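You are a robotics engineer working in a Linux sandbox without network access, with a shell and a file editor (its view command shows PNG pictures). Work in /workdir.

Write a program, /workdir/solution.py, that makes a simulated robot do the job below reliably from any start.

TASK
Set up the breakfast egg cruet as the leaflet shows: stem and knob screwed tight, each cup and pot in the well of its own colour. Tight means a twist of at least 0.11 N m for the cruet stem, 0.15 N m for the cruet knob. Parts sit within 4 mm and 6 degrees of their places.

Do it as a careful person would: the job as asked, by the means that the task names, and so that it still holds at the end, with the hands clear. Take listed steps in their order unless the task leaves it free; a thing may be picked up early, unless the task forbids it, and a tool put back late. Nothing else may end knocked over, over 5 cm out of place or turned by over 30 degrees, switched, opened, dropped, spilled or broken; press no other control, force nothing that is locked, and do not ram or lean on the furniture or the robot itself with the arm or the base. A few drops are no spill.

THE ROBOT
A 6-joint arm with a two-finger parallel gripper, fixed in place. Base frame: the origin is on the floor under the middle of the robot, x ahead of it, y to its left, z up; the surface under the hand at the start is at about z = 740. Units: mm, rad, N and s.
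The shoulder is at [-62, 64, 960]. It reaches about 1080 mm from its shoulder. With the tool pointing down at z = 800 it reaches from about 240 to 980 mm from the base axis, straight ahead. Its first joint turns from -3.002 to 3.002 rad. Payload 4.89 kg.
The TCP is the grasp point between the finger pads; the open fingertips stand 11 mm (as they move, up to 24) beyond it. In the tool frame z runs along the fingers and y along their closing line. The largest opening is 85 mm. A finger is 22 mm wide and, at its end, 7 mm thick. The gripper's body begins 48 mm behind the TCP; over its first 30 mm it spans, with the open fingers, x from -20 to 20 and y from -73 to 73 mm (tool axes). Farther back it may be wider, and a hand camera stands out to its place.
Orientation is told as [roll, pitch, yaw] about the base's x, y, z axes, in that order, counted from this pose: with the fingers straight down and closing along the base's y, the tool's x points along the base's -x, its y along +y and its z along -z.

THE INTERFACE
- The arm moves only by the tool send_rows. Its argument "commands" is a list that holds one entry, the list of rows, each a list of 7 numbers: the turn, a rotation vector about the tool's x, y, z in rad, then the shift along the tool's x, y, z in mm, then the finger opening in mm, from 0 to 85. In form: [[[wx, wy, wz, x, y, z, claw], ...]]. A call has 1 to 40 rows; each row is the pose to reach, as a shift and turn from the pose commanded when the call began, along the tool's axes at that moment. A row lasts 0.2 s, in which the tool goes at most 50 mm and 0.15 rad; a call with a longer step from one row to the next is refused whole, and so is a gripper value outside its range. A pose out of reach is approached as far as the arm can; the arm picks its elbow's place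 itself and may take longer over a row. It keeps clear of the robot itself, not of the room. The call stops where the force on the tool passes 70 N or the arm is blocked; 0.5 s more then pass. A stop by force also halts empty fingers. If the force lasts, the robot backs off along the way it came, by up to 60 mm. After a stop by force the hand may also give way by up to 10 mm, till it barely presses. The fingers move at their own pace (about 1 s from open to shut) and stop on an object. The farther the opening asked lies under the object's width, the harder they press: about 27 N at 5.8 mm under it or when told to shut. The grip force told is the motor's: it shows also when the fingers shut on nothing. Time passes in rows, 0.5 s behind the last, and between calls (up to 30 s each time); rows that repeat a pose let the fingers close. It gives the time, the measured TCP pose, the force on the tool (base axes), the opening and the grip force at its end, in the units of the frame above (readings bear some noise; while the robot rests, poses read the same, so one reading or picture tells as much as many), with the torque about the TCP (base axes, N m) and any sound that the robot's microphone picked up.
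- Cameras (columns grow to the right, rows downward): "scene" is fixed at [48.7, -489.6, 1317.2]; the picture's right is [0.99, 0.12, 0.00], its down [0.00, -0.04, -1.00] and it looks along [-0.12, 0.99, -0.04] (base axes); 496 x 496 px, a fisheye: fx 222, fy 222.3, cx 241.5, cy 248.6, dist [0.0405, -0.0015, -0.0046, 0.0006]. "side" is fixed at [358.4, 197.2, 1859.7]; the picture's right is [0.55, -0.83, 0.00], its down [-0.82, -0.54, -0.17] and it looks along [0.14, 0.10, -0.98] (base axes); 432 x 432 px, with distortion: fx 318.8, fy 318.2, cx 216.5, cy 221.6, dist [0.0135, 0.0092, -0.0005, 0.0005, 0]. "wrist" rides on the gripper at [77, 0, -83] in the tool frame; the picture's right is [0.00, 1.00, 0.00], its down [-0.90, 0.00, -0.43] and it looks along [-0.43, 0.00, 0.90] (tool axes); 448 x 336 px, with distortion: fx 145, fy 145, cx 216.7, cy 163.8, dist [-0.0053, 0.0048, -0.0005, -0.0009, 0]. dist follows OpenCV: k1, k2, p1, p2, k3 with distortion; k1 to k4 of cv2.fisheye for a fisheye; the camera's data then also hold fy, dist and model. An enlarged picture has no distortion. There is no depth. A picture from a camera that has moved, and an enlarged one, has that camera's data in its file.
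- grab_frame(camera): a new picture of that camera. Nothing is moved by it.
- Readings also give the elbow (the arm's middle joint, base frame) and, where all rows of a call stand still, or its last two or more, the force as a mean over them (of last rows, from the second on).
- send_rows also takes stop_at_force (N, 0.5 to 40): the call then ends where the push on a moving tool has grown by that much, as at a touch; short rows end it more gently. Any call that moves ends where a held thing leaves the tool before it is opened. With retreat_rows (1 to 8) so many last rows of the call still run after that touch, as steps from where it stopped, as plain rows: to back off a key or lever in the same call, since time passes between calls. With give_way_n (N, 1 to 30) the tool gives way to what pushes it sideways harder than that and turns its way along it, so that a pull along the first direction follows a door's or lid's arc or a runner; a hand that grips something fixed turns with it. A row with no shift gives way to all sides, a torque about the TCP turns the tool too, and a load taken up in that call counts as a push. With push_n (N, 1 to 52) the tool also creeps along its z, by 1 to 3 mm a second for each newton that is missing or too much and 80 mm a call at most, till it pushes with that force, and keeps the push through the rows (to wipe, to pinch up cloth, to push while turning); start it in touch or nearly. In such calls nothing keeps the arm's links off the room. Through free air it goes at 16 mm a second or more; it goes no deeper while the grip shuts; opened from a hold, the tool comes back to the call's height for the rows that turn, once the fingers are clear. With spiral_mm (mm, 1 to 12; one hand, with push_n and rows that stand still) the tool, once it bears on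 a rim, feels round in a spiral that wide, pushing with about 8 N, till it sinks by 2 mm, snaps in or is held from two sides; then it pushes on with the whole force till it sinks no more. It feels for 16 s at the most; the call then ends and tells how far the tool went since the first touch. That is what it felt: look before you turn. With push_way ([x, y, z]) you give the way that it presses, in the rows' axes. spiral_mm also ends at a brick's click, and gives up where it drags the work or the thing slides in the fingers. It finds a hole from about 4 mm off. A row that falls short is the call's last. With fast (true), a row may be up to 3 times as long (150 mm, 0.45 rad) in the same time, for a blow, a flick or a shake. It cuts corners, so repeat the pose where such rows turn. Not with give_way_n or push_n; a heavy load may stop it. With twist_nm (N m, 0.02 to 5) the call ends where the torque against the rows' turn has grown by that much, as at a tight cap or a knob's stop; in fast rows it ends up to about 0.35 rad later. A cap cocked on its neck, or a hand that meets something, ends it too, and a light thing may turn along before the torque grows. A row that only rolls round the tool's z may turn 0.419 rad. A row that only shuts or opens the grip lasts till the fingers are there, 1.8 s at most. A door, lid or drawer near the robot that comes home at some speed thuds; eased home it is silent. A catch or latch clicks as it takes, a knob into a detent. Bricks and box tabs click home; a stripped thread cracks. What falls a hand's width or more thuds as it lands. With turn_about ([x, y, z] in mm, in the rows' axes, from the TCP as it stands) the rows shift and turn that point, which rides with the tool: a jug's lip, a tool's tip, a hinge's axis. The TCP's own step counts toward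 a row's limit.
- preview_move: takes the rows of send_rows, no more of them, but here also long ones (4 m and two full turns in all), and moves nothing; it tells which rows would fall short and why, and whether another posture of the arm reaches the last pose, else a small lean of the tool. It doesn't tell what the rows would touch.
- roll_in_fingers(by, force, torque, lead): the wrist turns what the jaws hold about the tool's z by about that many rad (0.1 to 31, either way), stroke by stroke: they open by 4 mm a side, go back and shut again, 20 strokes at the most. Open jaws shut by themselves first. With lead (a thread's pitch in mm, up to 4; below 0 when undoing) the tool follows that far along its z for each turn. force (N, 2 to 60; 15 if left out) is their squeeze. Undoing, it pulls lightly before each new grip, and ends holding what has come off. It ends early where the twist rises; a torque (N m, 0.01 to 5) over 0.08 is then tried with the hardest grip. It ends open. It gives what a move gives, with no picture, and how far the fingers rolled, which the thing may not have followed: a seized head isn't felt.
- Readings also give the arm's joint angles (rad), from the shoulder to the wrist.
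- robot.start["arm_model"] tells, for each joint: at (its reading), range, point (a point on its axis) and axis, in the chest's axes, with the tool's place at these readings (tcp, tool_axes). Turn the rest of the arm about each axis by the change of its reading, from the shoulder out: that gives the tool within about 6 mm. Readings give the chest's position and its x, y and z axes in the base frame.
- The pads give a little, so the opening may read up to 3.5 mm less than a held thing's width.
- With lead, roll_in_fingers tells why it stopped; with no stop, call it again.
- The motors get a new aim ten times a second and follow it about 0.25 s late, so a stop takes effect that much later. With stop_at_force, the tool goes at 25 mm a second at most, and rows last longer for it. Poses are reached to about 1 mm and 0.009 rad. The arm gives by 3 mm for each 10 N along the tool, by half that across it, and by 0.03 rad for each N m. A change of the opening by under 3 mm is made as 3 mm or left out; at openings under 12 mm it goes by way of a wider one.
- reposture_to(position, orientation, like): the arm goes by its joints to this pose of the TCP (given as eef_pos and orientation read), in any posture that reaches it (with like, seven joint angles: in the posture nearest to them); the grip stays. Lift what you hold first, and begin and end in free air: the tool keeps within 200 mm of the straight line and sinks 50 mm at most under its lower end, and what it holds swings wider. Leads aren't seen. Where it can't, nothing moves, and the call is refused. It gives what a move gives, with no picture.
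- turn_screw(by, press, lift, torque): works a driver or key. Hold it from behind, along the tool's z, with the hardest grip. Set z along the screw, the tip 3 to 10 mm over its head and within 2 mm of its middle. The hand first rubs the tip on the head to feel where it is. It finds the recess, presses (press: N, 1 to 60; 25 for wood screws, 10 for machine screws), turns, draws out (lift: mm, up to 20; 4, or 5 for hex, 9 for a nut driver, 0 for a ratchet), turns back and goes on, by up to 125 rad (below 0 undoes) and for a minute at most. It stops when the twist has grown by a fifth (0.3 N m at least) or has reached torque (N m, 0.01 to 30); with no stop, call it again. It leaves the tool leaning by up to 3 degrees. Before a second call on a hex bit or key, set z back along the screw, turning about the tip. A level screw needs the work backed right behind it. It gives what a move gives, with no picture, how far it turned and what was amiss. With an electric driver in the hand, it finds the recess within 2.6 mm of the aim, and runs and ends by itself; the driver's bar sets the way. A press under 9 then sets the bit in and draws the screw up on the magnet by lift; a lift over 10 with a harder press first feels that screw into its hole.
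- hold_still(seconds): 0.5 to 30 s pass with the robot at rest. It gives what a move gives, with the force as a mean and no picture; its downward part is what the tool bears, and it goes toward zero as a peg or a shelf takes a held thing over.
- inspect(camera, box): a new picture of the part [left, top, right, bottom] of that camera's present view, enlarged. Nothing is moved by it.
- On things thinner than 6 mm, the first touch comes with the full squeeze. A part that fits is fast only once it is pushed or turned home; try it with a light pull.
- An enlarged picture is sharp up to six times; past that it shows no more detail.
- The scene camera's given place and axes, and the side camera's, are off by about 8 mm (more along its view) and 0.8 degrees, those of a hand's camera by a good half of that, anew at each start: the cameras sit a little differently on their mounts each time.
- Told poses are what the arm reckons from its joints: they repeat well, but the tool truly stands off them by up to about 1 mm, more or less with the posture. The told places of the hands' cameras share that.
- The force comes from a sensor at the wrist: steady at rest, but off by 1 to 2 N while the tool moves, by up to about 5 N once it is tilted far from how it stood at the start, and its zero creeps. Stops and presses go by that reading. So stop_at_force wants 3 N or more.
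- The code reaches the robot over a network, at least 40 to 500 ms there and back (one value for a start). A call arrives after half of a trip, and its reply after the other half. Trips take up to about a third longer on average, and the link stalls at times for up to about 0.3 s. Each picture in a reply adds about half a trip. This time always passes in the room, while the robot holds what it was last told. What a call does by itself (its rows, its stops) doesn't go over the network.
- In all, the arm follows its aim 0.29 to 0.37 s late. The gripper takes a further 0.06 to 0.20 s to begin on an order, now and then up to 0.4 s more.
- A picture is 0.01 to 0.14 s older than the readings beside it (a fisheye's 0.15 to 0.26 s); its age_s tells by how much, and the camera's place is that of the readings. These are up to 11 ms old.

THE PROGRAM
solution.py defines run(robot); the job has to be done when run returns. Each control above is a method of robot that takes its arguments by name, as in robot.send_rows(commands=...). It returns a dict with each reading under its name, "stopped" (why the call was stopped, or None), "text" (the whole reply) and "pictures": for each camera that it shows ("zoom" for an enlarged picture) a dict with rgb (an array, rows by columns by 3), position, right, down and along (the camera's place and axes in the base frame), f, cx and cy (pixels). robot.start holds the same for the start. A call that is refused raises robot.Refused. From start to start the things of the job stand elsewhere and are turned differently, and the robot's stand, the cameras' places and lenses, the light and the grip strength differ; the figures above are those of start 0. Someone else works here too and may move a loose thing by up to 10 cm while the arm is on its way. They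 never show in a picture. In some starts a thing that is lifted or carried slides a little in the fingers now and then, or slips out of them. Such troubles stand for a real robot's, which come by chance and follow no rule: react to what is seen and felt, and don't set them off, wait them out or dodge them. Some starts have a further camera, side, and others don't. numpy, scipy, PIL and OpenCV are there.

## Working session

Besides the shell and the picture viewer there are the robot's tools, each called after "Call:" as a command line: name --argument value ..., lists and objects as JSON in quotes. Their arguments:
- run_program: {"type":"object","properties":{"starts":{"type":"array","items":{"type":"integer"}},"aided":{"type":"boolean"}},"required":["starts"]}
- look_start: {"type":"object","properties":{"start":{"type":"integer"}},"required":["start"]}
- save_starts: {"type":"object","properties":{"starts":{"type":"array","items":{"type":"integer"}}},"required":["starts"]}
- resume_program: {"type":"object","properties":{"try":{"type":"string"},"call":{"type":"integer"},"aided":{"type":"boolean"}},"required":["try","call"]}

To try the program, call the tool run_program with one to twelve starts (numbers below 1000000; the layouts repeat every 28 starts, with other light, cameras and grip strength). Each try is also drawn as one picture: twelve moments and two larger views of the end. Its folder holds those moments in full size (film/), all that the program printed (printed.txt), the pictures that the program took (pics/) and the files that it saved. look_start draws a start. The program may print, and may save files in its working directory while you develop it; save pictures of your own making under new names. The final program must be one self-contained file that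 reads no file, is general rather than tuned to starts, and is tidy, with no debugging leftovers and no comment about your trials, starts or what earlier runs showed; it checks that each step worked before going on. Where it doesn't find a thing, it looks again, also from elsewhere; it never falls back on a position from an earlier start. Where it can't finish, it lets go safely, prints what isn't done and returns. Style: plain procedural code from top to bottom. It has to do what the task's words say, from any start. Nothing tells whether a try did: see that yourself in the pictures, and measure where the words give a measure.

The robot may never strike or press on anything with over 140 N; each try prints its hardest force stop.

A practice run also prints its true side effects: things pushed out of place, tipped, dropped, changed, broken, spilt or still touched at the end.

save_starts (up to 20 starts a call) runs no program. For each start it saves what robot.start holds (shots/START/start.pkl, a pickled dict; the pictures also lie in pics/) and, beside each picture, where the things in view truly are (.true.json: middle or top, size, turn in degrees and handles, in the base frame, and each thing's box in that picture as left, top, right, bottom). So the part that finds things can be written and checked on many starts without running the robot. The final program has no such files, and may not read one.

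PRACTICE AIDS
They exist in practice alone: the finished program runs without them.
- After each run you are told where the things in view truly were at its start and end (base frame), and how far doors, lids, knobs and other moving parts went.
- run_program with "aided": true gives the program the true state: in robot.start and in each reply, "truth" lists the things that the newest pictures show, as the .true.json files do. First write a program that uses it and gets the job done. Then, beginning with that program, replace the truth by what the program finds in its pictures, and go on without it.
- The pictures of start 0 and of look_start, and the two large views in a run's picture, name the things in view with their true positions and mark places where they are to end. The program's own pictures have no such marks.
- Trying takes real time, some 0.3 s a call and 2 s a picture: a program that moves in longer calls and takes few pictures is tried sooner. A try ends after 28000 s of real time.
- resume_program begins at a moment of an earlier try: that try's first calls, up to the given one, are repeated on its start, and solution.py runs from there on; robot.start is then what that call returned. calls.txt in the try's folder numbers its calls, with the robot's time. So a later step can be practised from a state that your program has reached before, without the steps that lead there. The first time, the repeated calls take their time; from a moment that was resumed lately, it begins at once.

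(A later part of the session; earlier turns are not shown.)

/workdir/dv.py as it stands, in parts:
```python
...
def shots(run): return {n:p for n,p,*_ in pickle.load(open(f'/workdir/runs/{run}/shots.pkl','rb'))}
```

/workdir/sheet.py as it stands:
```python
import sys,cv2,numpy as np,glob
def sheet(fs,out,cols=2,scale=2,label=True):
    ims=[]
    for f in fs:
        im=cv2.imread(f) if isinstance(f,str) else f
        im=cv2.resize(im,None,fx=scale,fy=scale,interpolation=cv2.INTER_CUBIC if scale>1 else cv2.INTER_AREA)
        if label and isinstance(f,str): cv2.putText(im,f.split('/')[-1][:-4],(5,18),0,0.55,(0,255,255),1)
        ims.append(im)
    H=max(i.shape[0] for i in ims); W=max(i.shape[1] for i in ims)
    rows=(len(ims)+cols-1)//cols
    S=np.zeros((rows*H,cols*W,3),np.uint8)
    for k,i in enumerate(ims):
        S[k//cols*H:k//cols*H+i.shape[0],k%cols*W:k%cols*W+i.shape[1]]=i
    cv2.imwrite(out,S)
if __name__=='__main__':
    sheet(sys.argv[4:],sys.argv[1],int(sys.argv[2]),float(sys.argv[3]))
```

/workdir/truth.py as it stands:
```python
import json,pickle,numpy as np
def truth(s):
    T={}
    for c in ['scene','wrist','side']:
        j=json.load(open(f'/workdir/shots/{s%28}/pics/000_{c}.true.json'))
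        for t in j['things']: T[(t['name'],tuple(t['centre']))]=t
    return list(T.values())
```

View /workdir/v/b.png

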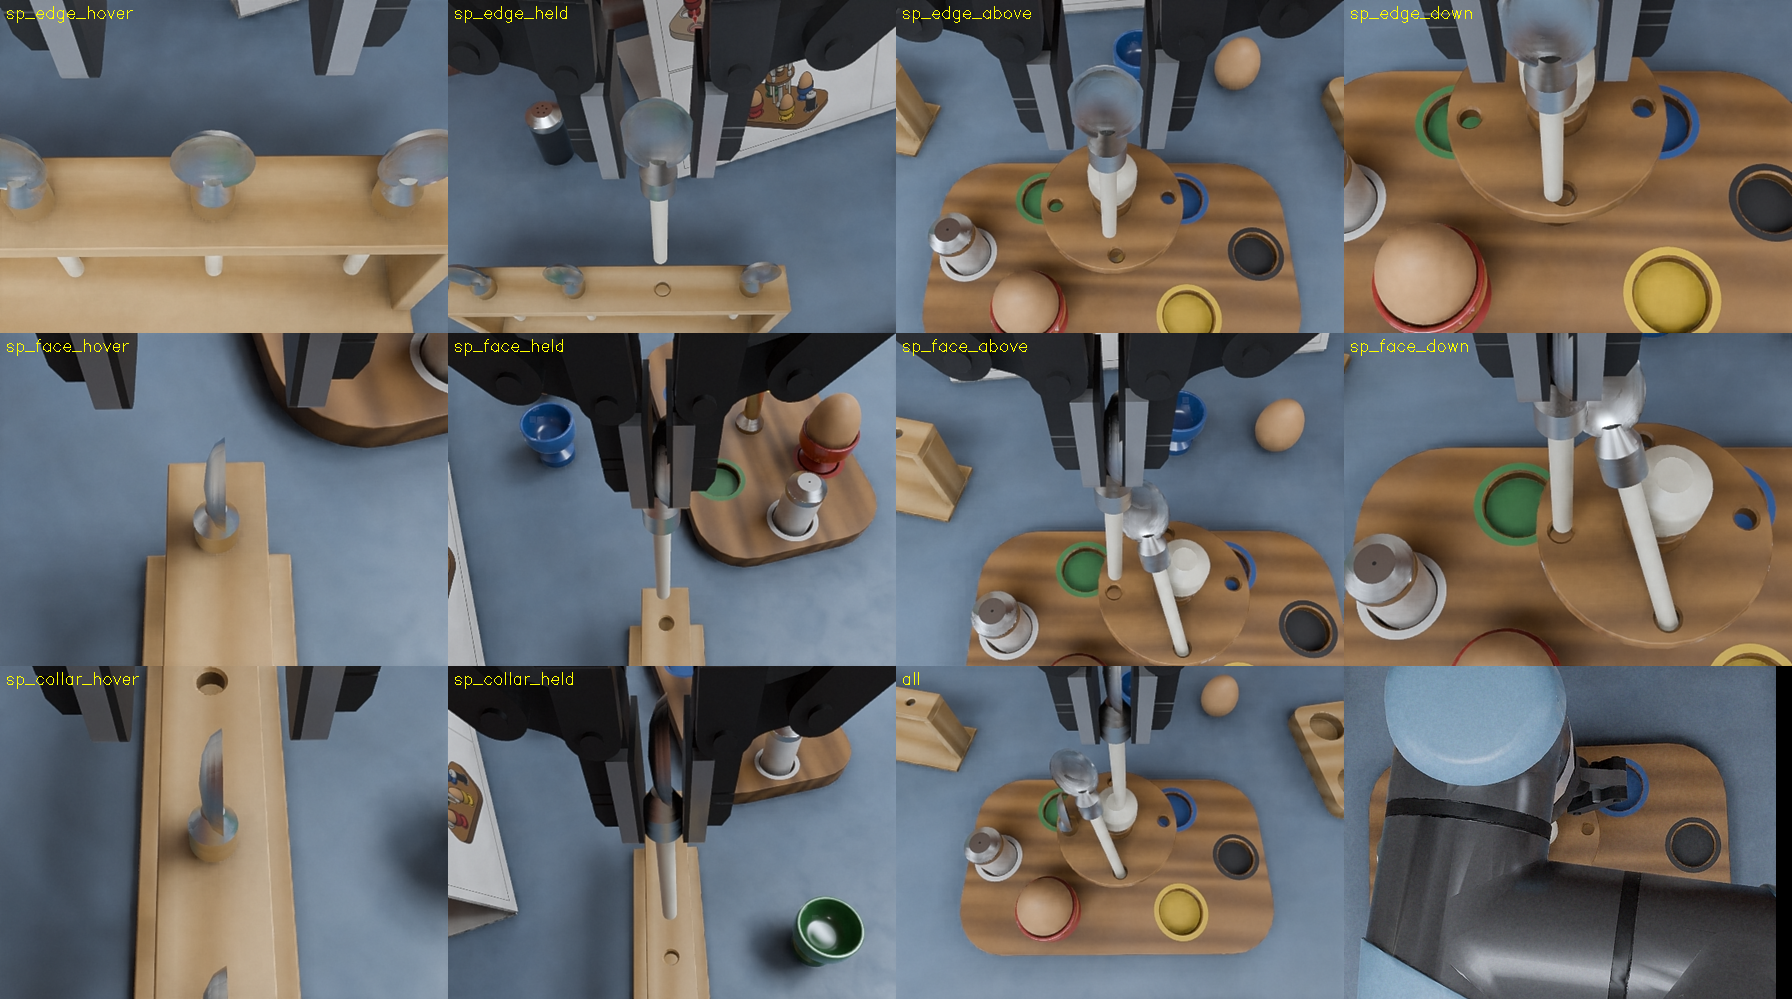

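```bash
cd /workdir; ls; ls runs; cat src/a_head.py; cat src/b_vision.py; cat devlib.py; cat dv.py
```

```text
__pycache__
c0.npy
calib_dev.py
devlib.py
dv.py
pics
rect.py
runs
sheet.py
shots
solution.py
src
start0
t1.py
truth.py
v
003_start0
004_start0
005_start0
006_start0
007_start0
007_start10
007_start14
007_start15
007_start5
007_start8
008_start0
"""Sets up the egg cruet: stem, spoon ring, knob, cups, pots, eggs and spoons, in the leaflet's order.

All seeing is done with the hand camera, which is first calibrated on the base's painted wells.
Parts are found by fitting their outlines to picture edges. Units: mm, rad, N.
"""
import cv2
import numpy as np
from scipy.optimize import least_squares
from scipy.spatial.transform import Rotation

TABLE = 740.0
UP = np.array([0.0, 0.0, 1.0])

# The cruet's parts. A profile lists (radius, height) from the foot to the top.
DECK = 18.0
WELL_FLOOR = 11.0
WELLS = {"yellow": (58, -50), "blue": (58, 50), "green": (-58, 50), "red": (-58, -50),
         "salt": (-116, 0), "pepper": (116, 0)}
PROFILES = {
    "stem": [(0, 0), (14, 0), (14, 4), (8, 13), (7, 60), (11, 64), (11, 90), (3, 90), (3, 120), (0, 120)],
    "ring": [(0, 0), (43, 0), (43, 8), (11, 8), (11, 20), (0, 20)],
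    "knob": [(0, 0), (9, 0), (8, 8), (13, 12), (13, 24), (6, 28), (0, 28)],
    "cup": [(0, 0), (17, 0), (17, 7), (9.5, 14), (9.5, 16), (19, 23), (23.5, 29), (25, 36), (25, 46), (0, 46)],
    "pot": [(0, 0), (16, 0), (16, 54), (10, 60), (0, 60)],
    "egg": [(0, 0), (7, 0), (13, 4), (18, 10), (20.7, 17), (21.5, 24), (20.5, 32), (17.5, 41), (13, 49), (7, 54), (0, 55.5)],
    "spoon": [(0, 0), (3.5, 0), (3.5, 70), (6.5, 70), (6.5, 80), (3, 88), (0, 88)],
}


# ---------------------------------------------------------------- geometry

def unit(v):
    return v / np.maximum(np.linalg.norm(v, axis=-1, keepdims=True), 1e-9)


def turn(rotvec):
    return Rotation.from_rotvec(rotvec).as_matrix()


def heading(angle):
    return np.stack([np.cos(angle), np.sin(angle), np.zeros_like(angle, dtype=float)], -1)


def wrap(angle, period=2 * np.pi):
    return (angle + period / 2) % period - period / 2


def project(view, points):
    q = (points - view["eye"]) @ view["axes"]
    return q[..., :2] / np.maximum(q[..., 2:], 1.0) * view["f"] + view["centre"]


def sample(image, uv):
    flat = uv.reshape(-1, 2).astype(np.float32)
    count = len(flat)
    flat = np.concatenate([flat, np.zeros((-count % 1024, 2), np.float32)]).reshape(-1, 1024, 2)
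    values = cv2.remap(image, flat, None, cv2.INTER_LINEAR, borderMode=cv2.BORDER_REPLICATE)
    return values.reshape(-1, *image.shape[2:])[:count].reshape(uv.shape[:-1] + image.shape[2:])


def in_picture(view, uv, margin=3):
    height, width = view["rgb"].shape[:2]
    return ((uv > margin) & (uv < [width - 1 - margin, height - 1 - margin])).all(-1)


def mount(view, correction):
    """The view with its camera's place corrected by (shift, turn) in the camera's own axes."""
    return dict(view, eye=view["told_eye"] + view["told_axes"] @ correction[:3],
                axes=view["told_axes"] @ turn(correction[3:]))


def make_view(picture, correction):
    left, _, right = np.linalg.svd(np.column_stack([picture["right"], picture["down"], picture["along"]]))
    rgb = picture["rgb"]
    view = {"rgb": rgb, "f": picture["f"], "centre": np.array([picture["cx"], picture["cy"]]),
            "told_eye": np.array(picture["position"], float), "told_axes": left @ right}
    return mount(view, correction)


# ---------------------------------------------------------------- outlines
# An outline is an array of rows (point, tangent, outward direction), 9 numbers each.

def circle(centre, radius, count=48):
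    out = heading(np.linspace(0, 2 * np.pi, count, endpoint=False))
    return np.hstack([np.asarray(centre, float) + radius * out, np.cross(UP, out), out])


def moved(outline, place, axes):
    result = (outline.reshape(-1, 3, 3) @ axes.T).reshape(-1, 9)
    result[:, :3] += place
    return result


def hidden_by(profile, points, eye):
    """Which points a body of revolution, standing at the origin, hides from the eye."""
    radii, heights = np.array(profile[1:-1], float).T
    way = unit(eye - points)
    trail = points[:, None] + way[:, None] * np.geomspace(1.5, 150, 40)[:, None]
    room = np.interp(trail[..., 2], heights + 1e-3 * np.arange(len(heights)), radii, left=-1, right=-1)
    return (np.hypot(trail[..., 0], trail[..., 1]) < room - 0.35).any(1)


def revolved(profile, eye, spacing):
    """The silhouette and visible creases of a body of revolution that stands at the origin."""
    corners = np.array(profile, float)
    runs = np.diff(corners, axis=0)
    normals = unit(runs[:, ::-1] * [1, -1])
    distance, bearing = max(np.hypot(eye[0], eye[1]), 1e-6), np.arctan2(eye[1], eye[0])
    rows = []
    for start, run, (nr, nz) in zip(corners, runs, normals):
        cosine = (nr * start[0] + nz * (start[1] - eye[2])) / (nr * distance) if nr > 1e-6 else 2
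        if abs(cosine) < 1:
            count = max(1, int(np.linalg.norm(run) / spacing))
            along = start + (np.arange(count)[:, None] + 0.5) / count * run
            for out in heading(bearing + np.arccos(cosine) * np.array([1, -1])):
                rest = np.r_[unit(run[0] * out + run[1] * UP), nr * out + nz * UP]
                rows.append(np.hstack([along[:, :1] * out + along[:, 1:] * UP, np.tile(rest, (count, 1))]))
    for (radius, height), below, above in zip(corners[1:-1], normals[:-1], normals[1:]):
        ring = circle([0, 0, height], radius, max(12, int(2 * np.pi * radius / spacing)))
        sides = [n[0] * ring[:, 6:] + n[1] * UP for n in (below, above)]
        faces = [((eye - ring[:, :3]) * side).sum(1) > 0 for side in sides]
        convex = below[0] * above[1] - below[1] * above[0] > 0
        sharp = below @ above < 0.8
        ring[:, 6:] = unit(sides[0] + sides[1])
        rows.append(ring[(faces[0] & faces[1] & sharp) | ((faces[0] ^ faces[1]) & convex)])
    rows = np.vstack(rows)
    return rows[~hidden_by(profile, rows[:, :3], eye)]


def wells_outline():
    return np.vstack([circle([*at, DECK], 22.6 if name in ("salt", "pepper") else 24.6)
                      for name, at in WELLS.items()])


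def flatten(view, outline):
    """Picture places and outward unit normals of an outline."""
    uv = project(view, outline[:, :3])
    along = unit(project(view, outline[:, :3] + 0.2 * outline[:, 3:6]) - uv)
    across = along[:, ::-1] * [1, -1]
    side = ((project(view, outline[:, :3] + 0.2 * outline[:, 6:]) - uv) * across).sum(1)
    return uv, across * np.where(side < 0, -1, 1)[:, None]
import time, pickle, numpy as np, cv2
from scipy.spatial.transform import Rotation as Rot
R0=np.diag([-1.,1,-1])
CAM_P=np.array([77.,0,-83])
class Arm:
    def __init__(s,robot):
        s.r=robot; s.last=robot.start; s.gap=85.; s.shots=[]; s.cmd=s.pose()
    def pose(s):
        return np.array(s.last['eef_pos'],float), Rot.from_euler('xyz',s.last['orientation']).as_matrix()@R0
    def keep(s,r,tag=''):
        if 'eef_pos' in r: s.last=r
        print(tag, 't',r.get('time_s'),r.get('eef_pos'),r.get('orientation'),'F',r.get('wrist_force'),'T',r.get('ft_torque'),'gap',r.get('finger_gap'),r.get('gripper_force'),'stop',r.get('stopped'),list(r.get('pictures',{})),flush=True)
        return r
    def move(s,p=None,R=None,gap=None,step=45,hold=0,tag='move',**kw):
        p0,Ra=s.cmd
        p=p0 if p is None else np.array(p,float); R=Ra if R is None else R
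        if gap is not None: s.gap=gap
        d=Ra.T@(p-p0); w=Rot.from_matrix(Ra.T@R).as_rotvec()
        n=max(1,int(np.ceil(max(np.linalg.norm(d)/step,np.linalg.norm(w)/0.14))))
        rows=[[*map(float,w*k/n),*map(float,d*k/n),float(s.gap)] for k in range(1,n+1)]
        rows+= [rows[-1]]*hold
        t=time.time()
        r=s.r.send_rows(commands=[rows],**kw)
        s.keep(r,tag+' (%.1fs real)'%(time.time()-t))
        pm,Rm=s.pose(); print('    err',(pm-p).round(1),Rot.from_matrix(Rm@R.T).as_rotvec().round(4))
        s.cmd=(p,R) if not r['stopped'] and not kw.get('push_n') else (pm,R)
        return r
    def shot(s,name,P=None,half=None):
        t=time.time()
        if P is None:
            r=s.r.grab_frame(camera='wrist'); pic=r['pictures']['wrist']
        else:
            p,R=s.pose(); c=p+R@CAM_P
            A=R@np.array([[0,1,0],[-.9033,0,-.4289],[-.4289,0,.9033]]).T
            q=A.T@(np.array(P)-c); u=216.7+145*q[0]/q[2]; v=163.8+145*q[1]/q[2]
            h=half*145/q[2]
            r=s.r.inspect(camera='wrist',box=[int(u-h*4/3),int(v-h),int(u+h*4/3),int(v+h)]); pic=r['pictures']['zoom']
        print('shot',name,'%.1fs'%(time.time()-t),r['text'][:200].replace('\n','|'),pic['rgb'].shape,pic['f'])
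        s.shots.append((name,pic,s.last['eef_pos'],s.last['orientation']))
        pickle.dump(s.shots,open('shots.pkl','wb'))
        return pic
def down(yaw,tilt=0.):
    return Rot.from_euler('z',yaw).as_matrix()@Rot.from_euler('y',-tilt).as_matrix()@R0
import glob,pickle,json
src=''.join(open(f).read() for f in sorted(glob.glob('/workdir/src/*.py')))
exec(compile(src,'solution_src','exec'))
from truth import truth
from sheet import sheet
def draw(view,outlines,scale=2,col=(0,255,0),im=None):
    if im is None: im=cv2.resize(view['rgb'][...,::-1],None,fx=scale,fy=scale,interpolation=cv2.INTER_CUBIC)
    for o in outlines:
        for u in (project(view,o[:,:3])+.5)*scale-.5:
            if abs(u).max()<5000: cv2.circle(im,tuple((u*16).astype(int).tolist()),14,col,-1,cv2.LINE_AA,4)
    return im
def shots(run): return {n:p for n,p,*_ in pickle.load(open(f'/workdir/runs/{run}/shots.pkl','rb'))}
```

```bash
cd /workdir; cat calib_dev.py; cat truth.py; cat t1.py; cat solution.py
```

```text
import pickle,numpy as np,cv2,sys
from scipy.spatial.transform import Rotation as Rot
from scipy.optimize import least_squares
from scipy.ndimage import map_coordinates
from truth import truth
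from sheet import sheet
def cam(p,c):
    A=np.array([p['right'],p['down'],p['along']]).T
    U,_,V=np.linalg.svd(A); A=U@V
    return p['position']+A@c[:3], A@Rot.from_rotvec(c[3:6]).as_matrix()
def proj(p,X,c):
    o,A=cam(p,c); q=(X-o)@A
    return q[...,:2]/q[...,2:]*p['f']+[p['cx'],p['cy']]
W0=np.array([[58,-50],[58,50],[-58,50],[-58,-50],[-115,0],[115,0.]]); RO=np.array([24.5]*4+[22.5]*2)
th=np.linspace(0,2*np.pi,48,endpoint=False); C=np.stack([np.cos(th),np.sin(th)],1)
def pts(b,W,ro,z=758,dr=0):
    c,s=np.cos(b[2]),np.sin(b[2]); L=(W[:,None]+(ro[:,None,None]+dr)*C).reshape(-1,2)
    return np.c_[L@np.array([[c,s],[-s,c]])+b[:2],np.full(len(L),z)]
def samp(im,uv): return cv2.remap(im,uv[...,0].astype(np.float32),uv[...,1].astype(np.float32),cv2.INTER_LINEAR,borderMode=cv2.BORDER_REPLICATE)
def edges(p,uv,n,reach):
    im=cv2.GaussianBlur(p['rgb'].astype(np.float32),(0,0),0.8)
    t=np.arange(-reach-.5,reach+.51,.25); P=samp(im,uv[:,None]+t[None,:,None]*n[:,None])
    g=np.linalg.norm(P[:,4:]-P[:,:-4],axis=2); t=t[2:-2]; k=g.argmax(1); ok=(k>0)&(k<len(t)-1)
    w=np.clip(g-0.6*g.max(1,keepdims=True),0,None)*(abs(t[None]-t[k][:,None])<2.1); d=(w*t).sum(1)/(w.sum(1)+1e-9)
    h,w_=im.shape[:2]; ok&=(uv[:,0]>4)&(uv[:,0]<w_-5)&(uv[:,1]>4)&(uv[:,1]<h-5)&(g.max(1)>3)
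    return uv+d[:,None]*n,ok
def observe(p,b,W,RO):
    c=np.zeros(6)
    im=cv2.GaussianBlur(p['rgb'].astype(np.float32),(0,0),1.5)
    best=None
    uv=proj(p,pts(b,W,RO),c); n=proj(p,pts(b,W,RO,dr=1),c)-uv; n/=np.linalg.norm(n,axis=1,keepdims=True)
    G=np.stack(np.meshgrid(np.arange(-20,21,1.),np.arange(-20,21,1.)),-1).reshape(-1,1,2)
    sc=np.minimum(np.linalg.norm(samp(im,uv+n+G)-samp(im,uv-n+G),axis=2),25).sum(1)
    uv=uv+G[sc.argmax()]
    for reach in (4,2.5):
        e,ok=edges(p,uv,n,reach)
        H=least_squares(lambda h:(((uv+np.c_[uv/200-1,np.ones(len(uv))]@h.reshape(3,2)-e)*n).sum(1))[ok],np.zeros(6),loss='cauchy',f_scale=.5).x
        uv=uv+np.c_[uv/200-1,np.ones(len(uv))]@H.reshape(3,2)
    e,ok=edges(p,uv,n,2.5)
    return e,n,ok
if __name__=='__main__':
  for s in (0,5,8,10,14,15):
    S=[p for n,p,*_ in pickle.load(open(f'runs/007_start{s}/shots.pkl','rb')) if n.startswith('cal')]
    t=[t for t in truth(s) if t['name']=='cruet base'][0]; b=np.array([*t['centre'][:2],np.radians(t['yaw'])])
    O=[observe(p,b,W0,RO) for p in S]
    def un(x): 
        a,bb,cc,r1,r2=x[9:14]
        return x[:6],x[6:9],np.array([[a,-bb],[a,bb],[-a,bb],[-a,-bb],[-cc,0],[cc,0]]),np.array([r1]*4+[r2]*2)
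    def res(x,split=False):
        c,b,W,ro=un(x); r=[((proj(p,pts(b,W,ro),c)-e)*n).sum(1)[ok] for p,(e,n,ok) in zip(S,O)]
        return r if split else np.concatenate(r)
    x=least_squares(res,np.r_[np.zeros(6),b,58,50,115,24.5,22.5],loss='cauchy',f_scale=.5,x_scale=[1,1,1,.01,.01,.01,1,1,.01,1,1,1,1,1]).x
    print(s,x[:3].round(2),np.degrees(x[3:6]).round(2),'base',(x[6:8]-b[:2]).round(2),np.degrees(x[8]-b[2]).round(2),x[9:].round(2),[np.median(abs(r)).round(2) for r in res(x,True)])
import json,pickle,numpy as np
def truth(s):
    T={}
    for c in ['scene','wrist','side']:
        j=json.load(open(f'/workdir/shots/{s%28}/pics/000_{c}.true.json'))
        for t in j['things']: T[(t['name'],tuple(t['centre']))]=t
    return list(T.values())
from dv import *
import calib_dev as cd
s=0
D=shots('007_start0'); D5=shots('005_start0')
t=[t for t in truth(s) if t['name']=='cruet base'][0]; b=np.array([*t['centre'][:2],np.radians(t['yaw'])])
W=np.array(list(WELLS.values()),float); RO=np.array([24.6]*4+[22.6]*2)
S=[D[n] for n in D if n.startswith('cal') or n in('st1_a','st1_b','st2_a','st2_b')]+[D5['well']]+[shots('004_start0')['base']]
O=[cd.observe(p,b,W,RO) for p in S]
for fz in (0,1):
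  def res(x,split=False):
    r=[((cd.proj(p,cd.pts(x[6:9],W,RO,z=758+x[9]*fz),x[:6])-e)*n).sum(1)[ok] for p,(e,n,ok) in zip(S,O)]
    return r if split else np.concatenate(r+[x[:3]/4,x[3:6]/.008])
  x=least_squares(res,np.r_[np.zeros(6),b,0],loss='cauchy',f_scale=.5,x_scale=[1,1,1,.01,.01,.01,1,1,.01,1]).x
  print(x[:3].round(2),np.degrees(x[3:6]).round(2),x[6:8],np.degrees(x[8]),x[9],[(len(r),np.median(abs(r)).round(2)) for r in res(x,True) if len(r)])
  if fz==0: c=x[:6]
np.save('c0.npy',c)
ims=[]
for n,k,at in (('stem','stem',(611,62,740)),('stemfoot','stem',(611,62,740)),('stemtop','stem',(611,62,740)),('egg','egg',(574,124,740)),('knob','knob',(637,247,740)),('ring','ring',(890,212,740)),('cup','cup',(243,508,740)),('salt','pot',(156,474,740)),('spoon','spoon',(413,624,754))):
    v=make_view(D5[n],c); at=np.array(at,float)
    ims.append(draw(v,[moved(revolved(PROFILES[k],v['eye']-at,1.5),at,np.eye(3))],1.4)[::-1,::-1])
sheet(ims,'v/a.png',3,1)
import sys; sys.path.insert(0,'/workdir')
from devlib import *
def txt(r): print('   >>',' | '.join(l for l in r['text'].split('\n') if not l.startswith(('eef','orient','elbow','chest','joint','time','finger','gripper','wrist_f','ft_'))))
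def run(robot):
    a=Arm(robot)
    rad=np.radians
    def tr(*names):
        print('   truth',[(t['name'],t['centre'],t['yaw'],t['tilt']) for t in robot.grab_frame(camera='wrist').get('truth',[]) if any(n in t['name'] for n in names)])
    def up(z=990,gap=None): p,R=a.cmd; a.move([p[0],p[1],z],R,gap=gap)
    def pick(name,P,R,opening,grip,zl=990):
        a.move([P[0],P[1],990],R,gap=opening); a.move([P[0],P[1],P[2]+60],R,hold=1); a.shot(name+'_hover',[P[0],P[1],P[2]-25],45)
        a.move(P,R,step=25); a.move(gap=grip); up(zl); a.shot(name+'_held',[P[0],P[1],zl-35],55)
    def place(name,P,R,opening,z0):
        a.move([P[0],P[1],990],R); a.move([P[0],P[1],z0+25],R,hold=1); a.shot(name+'_above',[P[0],P[1],z0-25],60)
        a.move([P[0],P[1],z0],R)
        txt(a.move([P[0],P[1],P[2]-6],R,stop_at_force=4,step=3)); a.shot(name+'_down',[P[0],P[1],P[2]-25],55)
        if opening: a.move(gap=opening); a.shot(name+'_open',[P[0],P[1],P[2]-25],55); up()
    B=np.array([441.3,331.]); by=rad(-54.3)
    def loc(x,y): return B+np.array([[np.cos(by),-np.sin(by)],[np.sin(by),np.cos(by)]])@[x,y]
    a.gap=45; up()
    a.move([600,380,990],down(0.7,0.3),gap=85,hold=1); a.shot('leaf1',[759,448,790],50); a.shot('leaf2',[626,594,800],50)
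    pick('ring',[890,212,773.5],down(0.3),45,0)
    place('ring',[*B,881.5],down(0.3-rad(38.3)),45,916); tr('ring','base')
    pick('knob',[637,247,776],down(0.5),45,0)
    place('knob',[*B,904],down(0),0,918)
    for k in range(4):
        r=a.keep(robot.roll_in_fingers(by=31,force=15,torque=0.19,lead=1.0),'roll'); txt(r)
        a.shot('knob_roll',[*B,870],50); tr('ring','base','knob')
        if r['stopped']: break
    a.cmd=a.pose(); a.cmd=(a.cmd[0],down(a.last['orientation'][2])); a.gap=45; up()
    pick('cup',[243,508,794.5],down(0.5),72,0)
    place('cup',[*loc(-58,-50),805.5],down(rad(-13.5)),62,817); tr('red')
    pick('pot',[156,474,792],down(0.5),60,0)
    place('pot',[*loc(-116,0),803],down(rad(-54)),46,815); tr('salt')
    pick('egg',[574,124,783.7],down(0.),66,0)
    place('egg',[*loc(-58,-50),812],down(rad(-13.5)),56,845); tr('egg','red')
    pick('sp_edge',[413,624,870],down(rad(22)),40,0)
    place('sp_edge',[*loc(0,-34),902],down(rad(36)),32,978); tr('spoon')
    pick('sp_face',[434,574,868],down(rad(-68)),30,0)
    place('sp_face',[*loc(-34,0),900],down(rad(36)),16,976); tr('spoon')
    pick('sp_collar',[393,674,850],down(rad(-68)),30,0)
    a.move([441,331,1000],down(rad(36)),hold=1); a.shot('all',[441,331,830],130)
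    robot.inspect(camera='side',box=[150,190,250,275])
    a.move([393,674,990],down(rad(-68))); txt(a.move([393,674,848],stop_at_force=4,step=3)); a.move(gap=30); up()
```

```bash
cd /workdir; cat > t2.py <<'E'
from dv import *
ims=[]
for s in (0,5,8,10,14,15):
    D=shots(f'007_start{s}')
    ims.append(D['over']['rgb'][::-1,::-1,::-1].copy())
sheet(ims,'v/a.png',3,1.4)
D=shots('007_start0'); print(list(D))
ims=[D[n]['rgb'][::-1,::-1,::-1].copy() for n in D if n.startswith('st')]
sheet(ims,'v/b.png',3,1.2)
E
python3 t2.py; cat sheet.py; python3 -c "
from truth import truth
for t in truth(0): print(t)"
```

```text
['over', 'st0', 'st0_a', 'st0_b', 'st1', 'st1_a', 'st1_b', 'st2', 'st2_a', 'st2_b', 'st3', 'st3_a', 'st3_b', 'cal0', 'cal1', 'cal2', 'cal3', 'cal4', 'cal5']
import sys,cv2,numpy as np,glob
def sheet(fs,out,cols=2,scale=2,label=True):
    ims=[]
    for f in fs:
        im=cv2.imread(f) if isinstance(f,str) else f
        im=cv2.resize(im,None,fx=scale,fy=scale,interpolation=cv2.INTER_CUBIC if scale>1 else cv2.INTER_AREA)
        if label and isinstance(f,str): cv2.putText(im,f.split('/')[-1][:-4],(5,18),0,0.55,(0,255,255),1)
        ims.append(im)
    H=max(i.shape[0] for i in ims); W=max(i.shape[1] for i in ims)
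    rows=(len(ims)+cols-1)//cols
    S=np.zeros((rows*H,cols*W,3),np.uint8)
    for k,i in enumerate(ims):
        S[k//cols*H:k//cols*H+i.shape[0],k%cols*W:k%cols*W+i.shape[1]]=i
    cv2.imwrite(out,S)
if __name__=='__main__':
    sheet(sys.argv[4:],sys.argv[1],int(sys.argv[2]),float(sys.argv[3]))
{'name': 'cruet base', 'centre': [450.0, 327.0, 755.0], 'size': [290.0, 170.0, 30.0], 'yaw': -53.0, 'tilt': 0, 'foot_top_z': [740.0, 770.0], 'box': [158, 210, 242, 262]}
{'name': 'spoon ring', 'centre': [890.0, 212.0, 750.0], 'size': [86.0, 86.0, 20.0], 'yaw': 164.0, 'tilt': 0, 'foot_top_z': [740.0, 760.0], 'box': [281, 143, 304, 166]}
{'name': 'red egg cup', 'centre': [243.0, 508.0, 763.0], 'size': [50.0, 50.0, 46.0], 'yaw': 47.0, 'tilt': 0, 'foot_top_z': [740.0, 786.0], 'box': [117, 249, 130, 260]}
{'name': 'boiled egg', 'centre': [734.0, -16.0, 768.0], 'size': [43.0, 43.0, 55.0], 'yaw': 37.0, 'tilt': 0, 'foot_top_z': [740.0, 795.0], 'box': [320, 215, 334, 227]}
{'name': 'egg spoon', 'centre': [373.0, 724.0, 812.0], 'size': [22.0, 13.0, 116.0], 'yaw': -68.0, 'tilt': 0, 'foot_top_z': [754.0, 870.0], 'box': [80, 183, 90, 190]}
{'name': 'yellow egg cup', 'centre': [288.0, 794.0, 763.0], 'size': [50.0, 50.0, 46.0], 'yaw': 148.0, 'tilt': 0, 'foot_top_z': [740.0, 786.0], 'box': [54, 193, 72, 208]}
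{'name': 'boiled egg', 'centre': [671.0, 343.0, 768.0], 'size': [43.0, 43.0, 55.0], 'yaw': -127.0, 'tilt': 0, 'foot_top_z': [740.0, 795.0], 'box': [225, 175, 237, 188]}
{'name': 'egg spoon', 'centre': [393.0, 674.0, 812.0], 'size': [22.0, 13.0, 116.0], 'yaw': -68.0, 'tilt': 0, 'foot_top_z': [754.0, 870.0], 'box': [96, 187, 105, 192]}
{'name': 'green egg cup', 'centre': [294.0, 597.0, 763.0], 'size': [50.0, 50.0, 46.0], 'yaw': 51.0, 'tilt': 0, 'foot_top_z': [740.0, 786.0], 'box': [100, 222, 117, 237]}
{'name': 'boiled egg', 'centre': [574.0, 124.0, 768.0], 'size': [43.0, 43.0, 55.0], 'yaw': -102.0, 'tilt': 0, 'foot_top_z': [740.0, 795.0], 'box': [262, 231, 275, 243]}
{'name': 'egg spoon', 'centre': [413.0, 624.0, 812.0], 'size': [22.0, 13.0, 116.0], 'yaw': -68.0, 'tilt': 0, 'foot_top_z': [754.0, 870.0], 'box': [113, 190, 121, 196]}
{'name': 'blue egg cup', 'centre': [614.0, 424.0, 763.0], 'size': [50.0, 50.0, 46.0], 'yaw': -117.0, 'tilt': 0, 'foot_top_z': [740.0, 786.0], 'box': [195, 174, 210, 189]}
{'name': 'boiled egg', 'centre': [852.0, 46.0, 768.0], 'size': [43.0, 43.0, 55.0], 'yaw': 40.0, 'tilt': 0, 'foot_top_z': [740.0, 795.0], 'box': [321, 178, 335, 191]}
{'name': 'egg spoon', 'centre': [434.0, 574.0, 812.0], 'size': [22.0, 13.0, 116.0], 'yaw': -68.0, 'tilt': 0, 'foot_top_z': [754.0, 870.0], 'box': [129, 193, 137, 199]}
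{'name': 'salt pot', 'centre': [156.0, 474.0, 770.0], 'size': [32.0, 32.0, 60.0], 'yaw': 99.0, 'tilt': 0, 'foot_top_z': [740.0, 800.0]}
{'name': 'pepper pot', 'centre': [527.0, 780.0, 770.0], 'size': [32.0, 32.0, 60.0], 'yaw': -124.0, 'tilt': 0, 'foot_top_z': [740.0, 800.0], 'box': [100, 142, 114, 157]}
```

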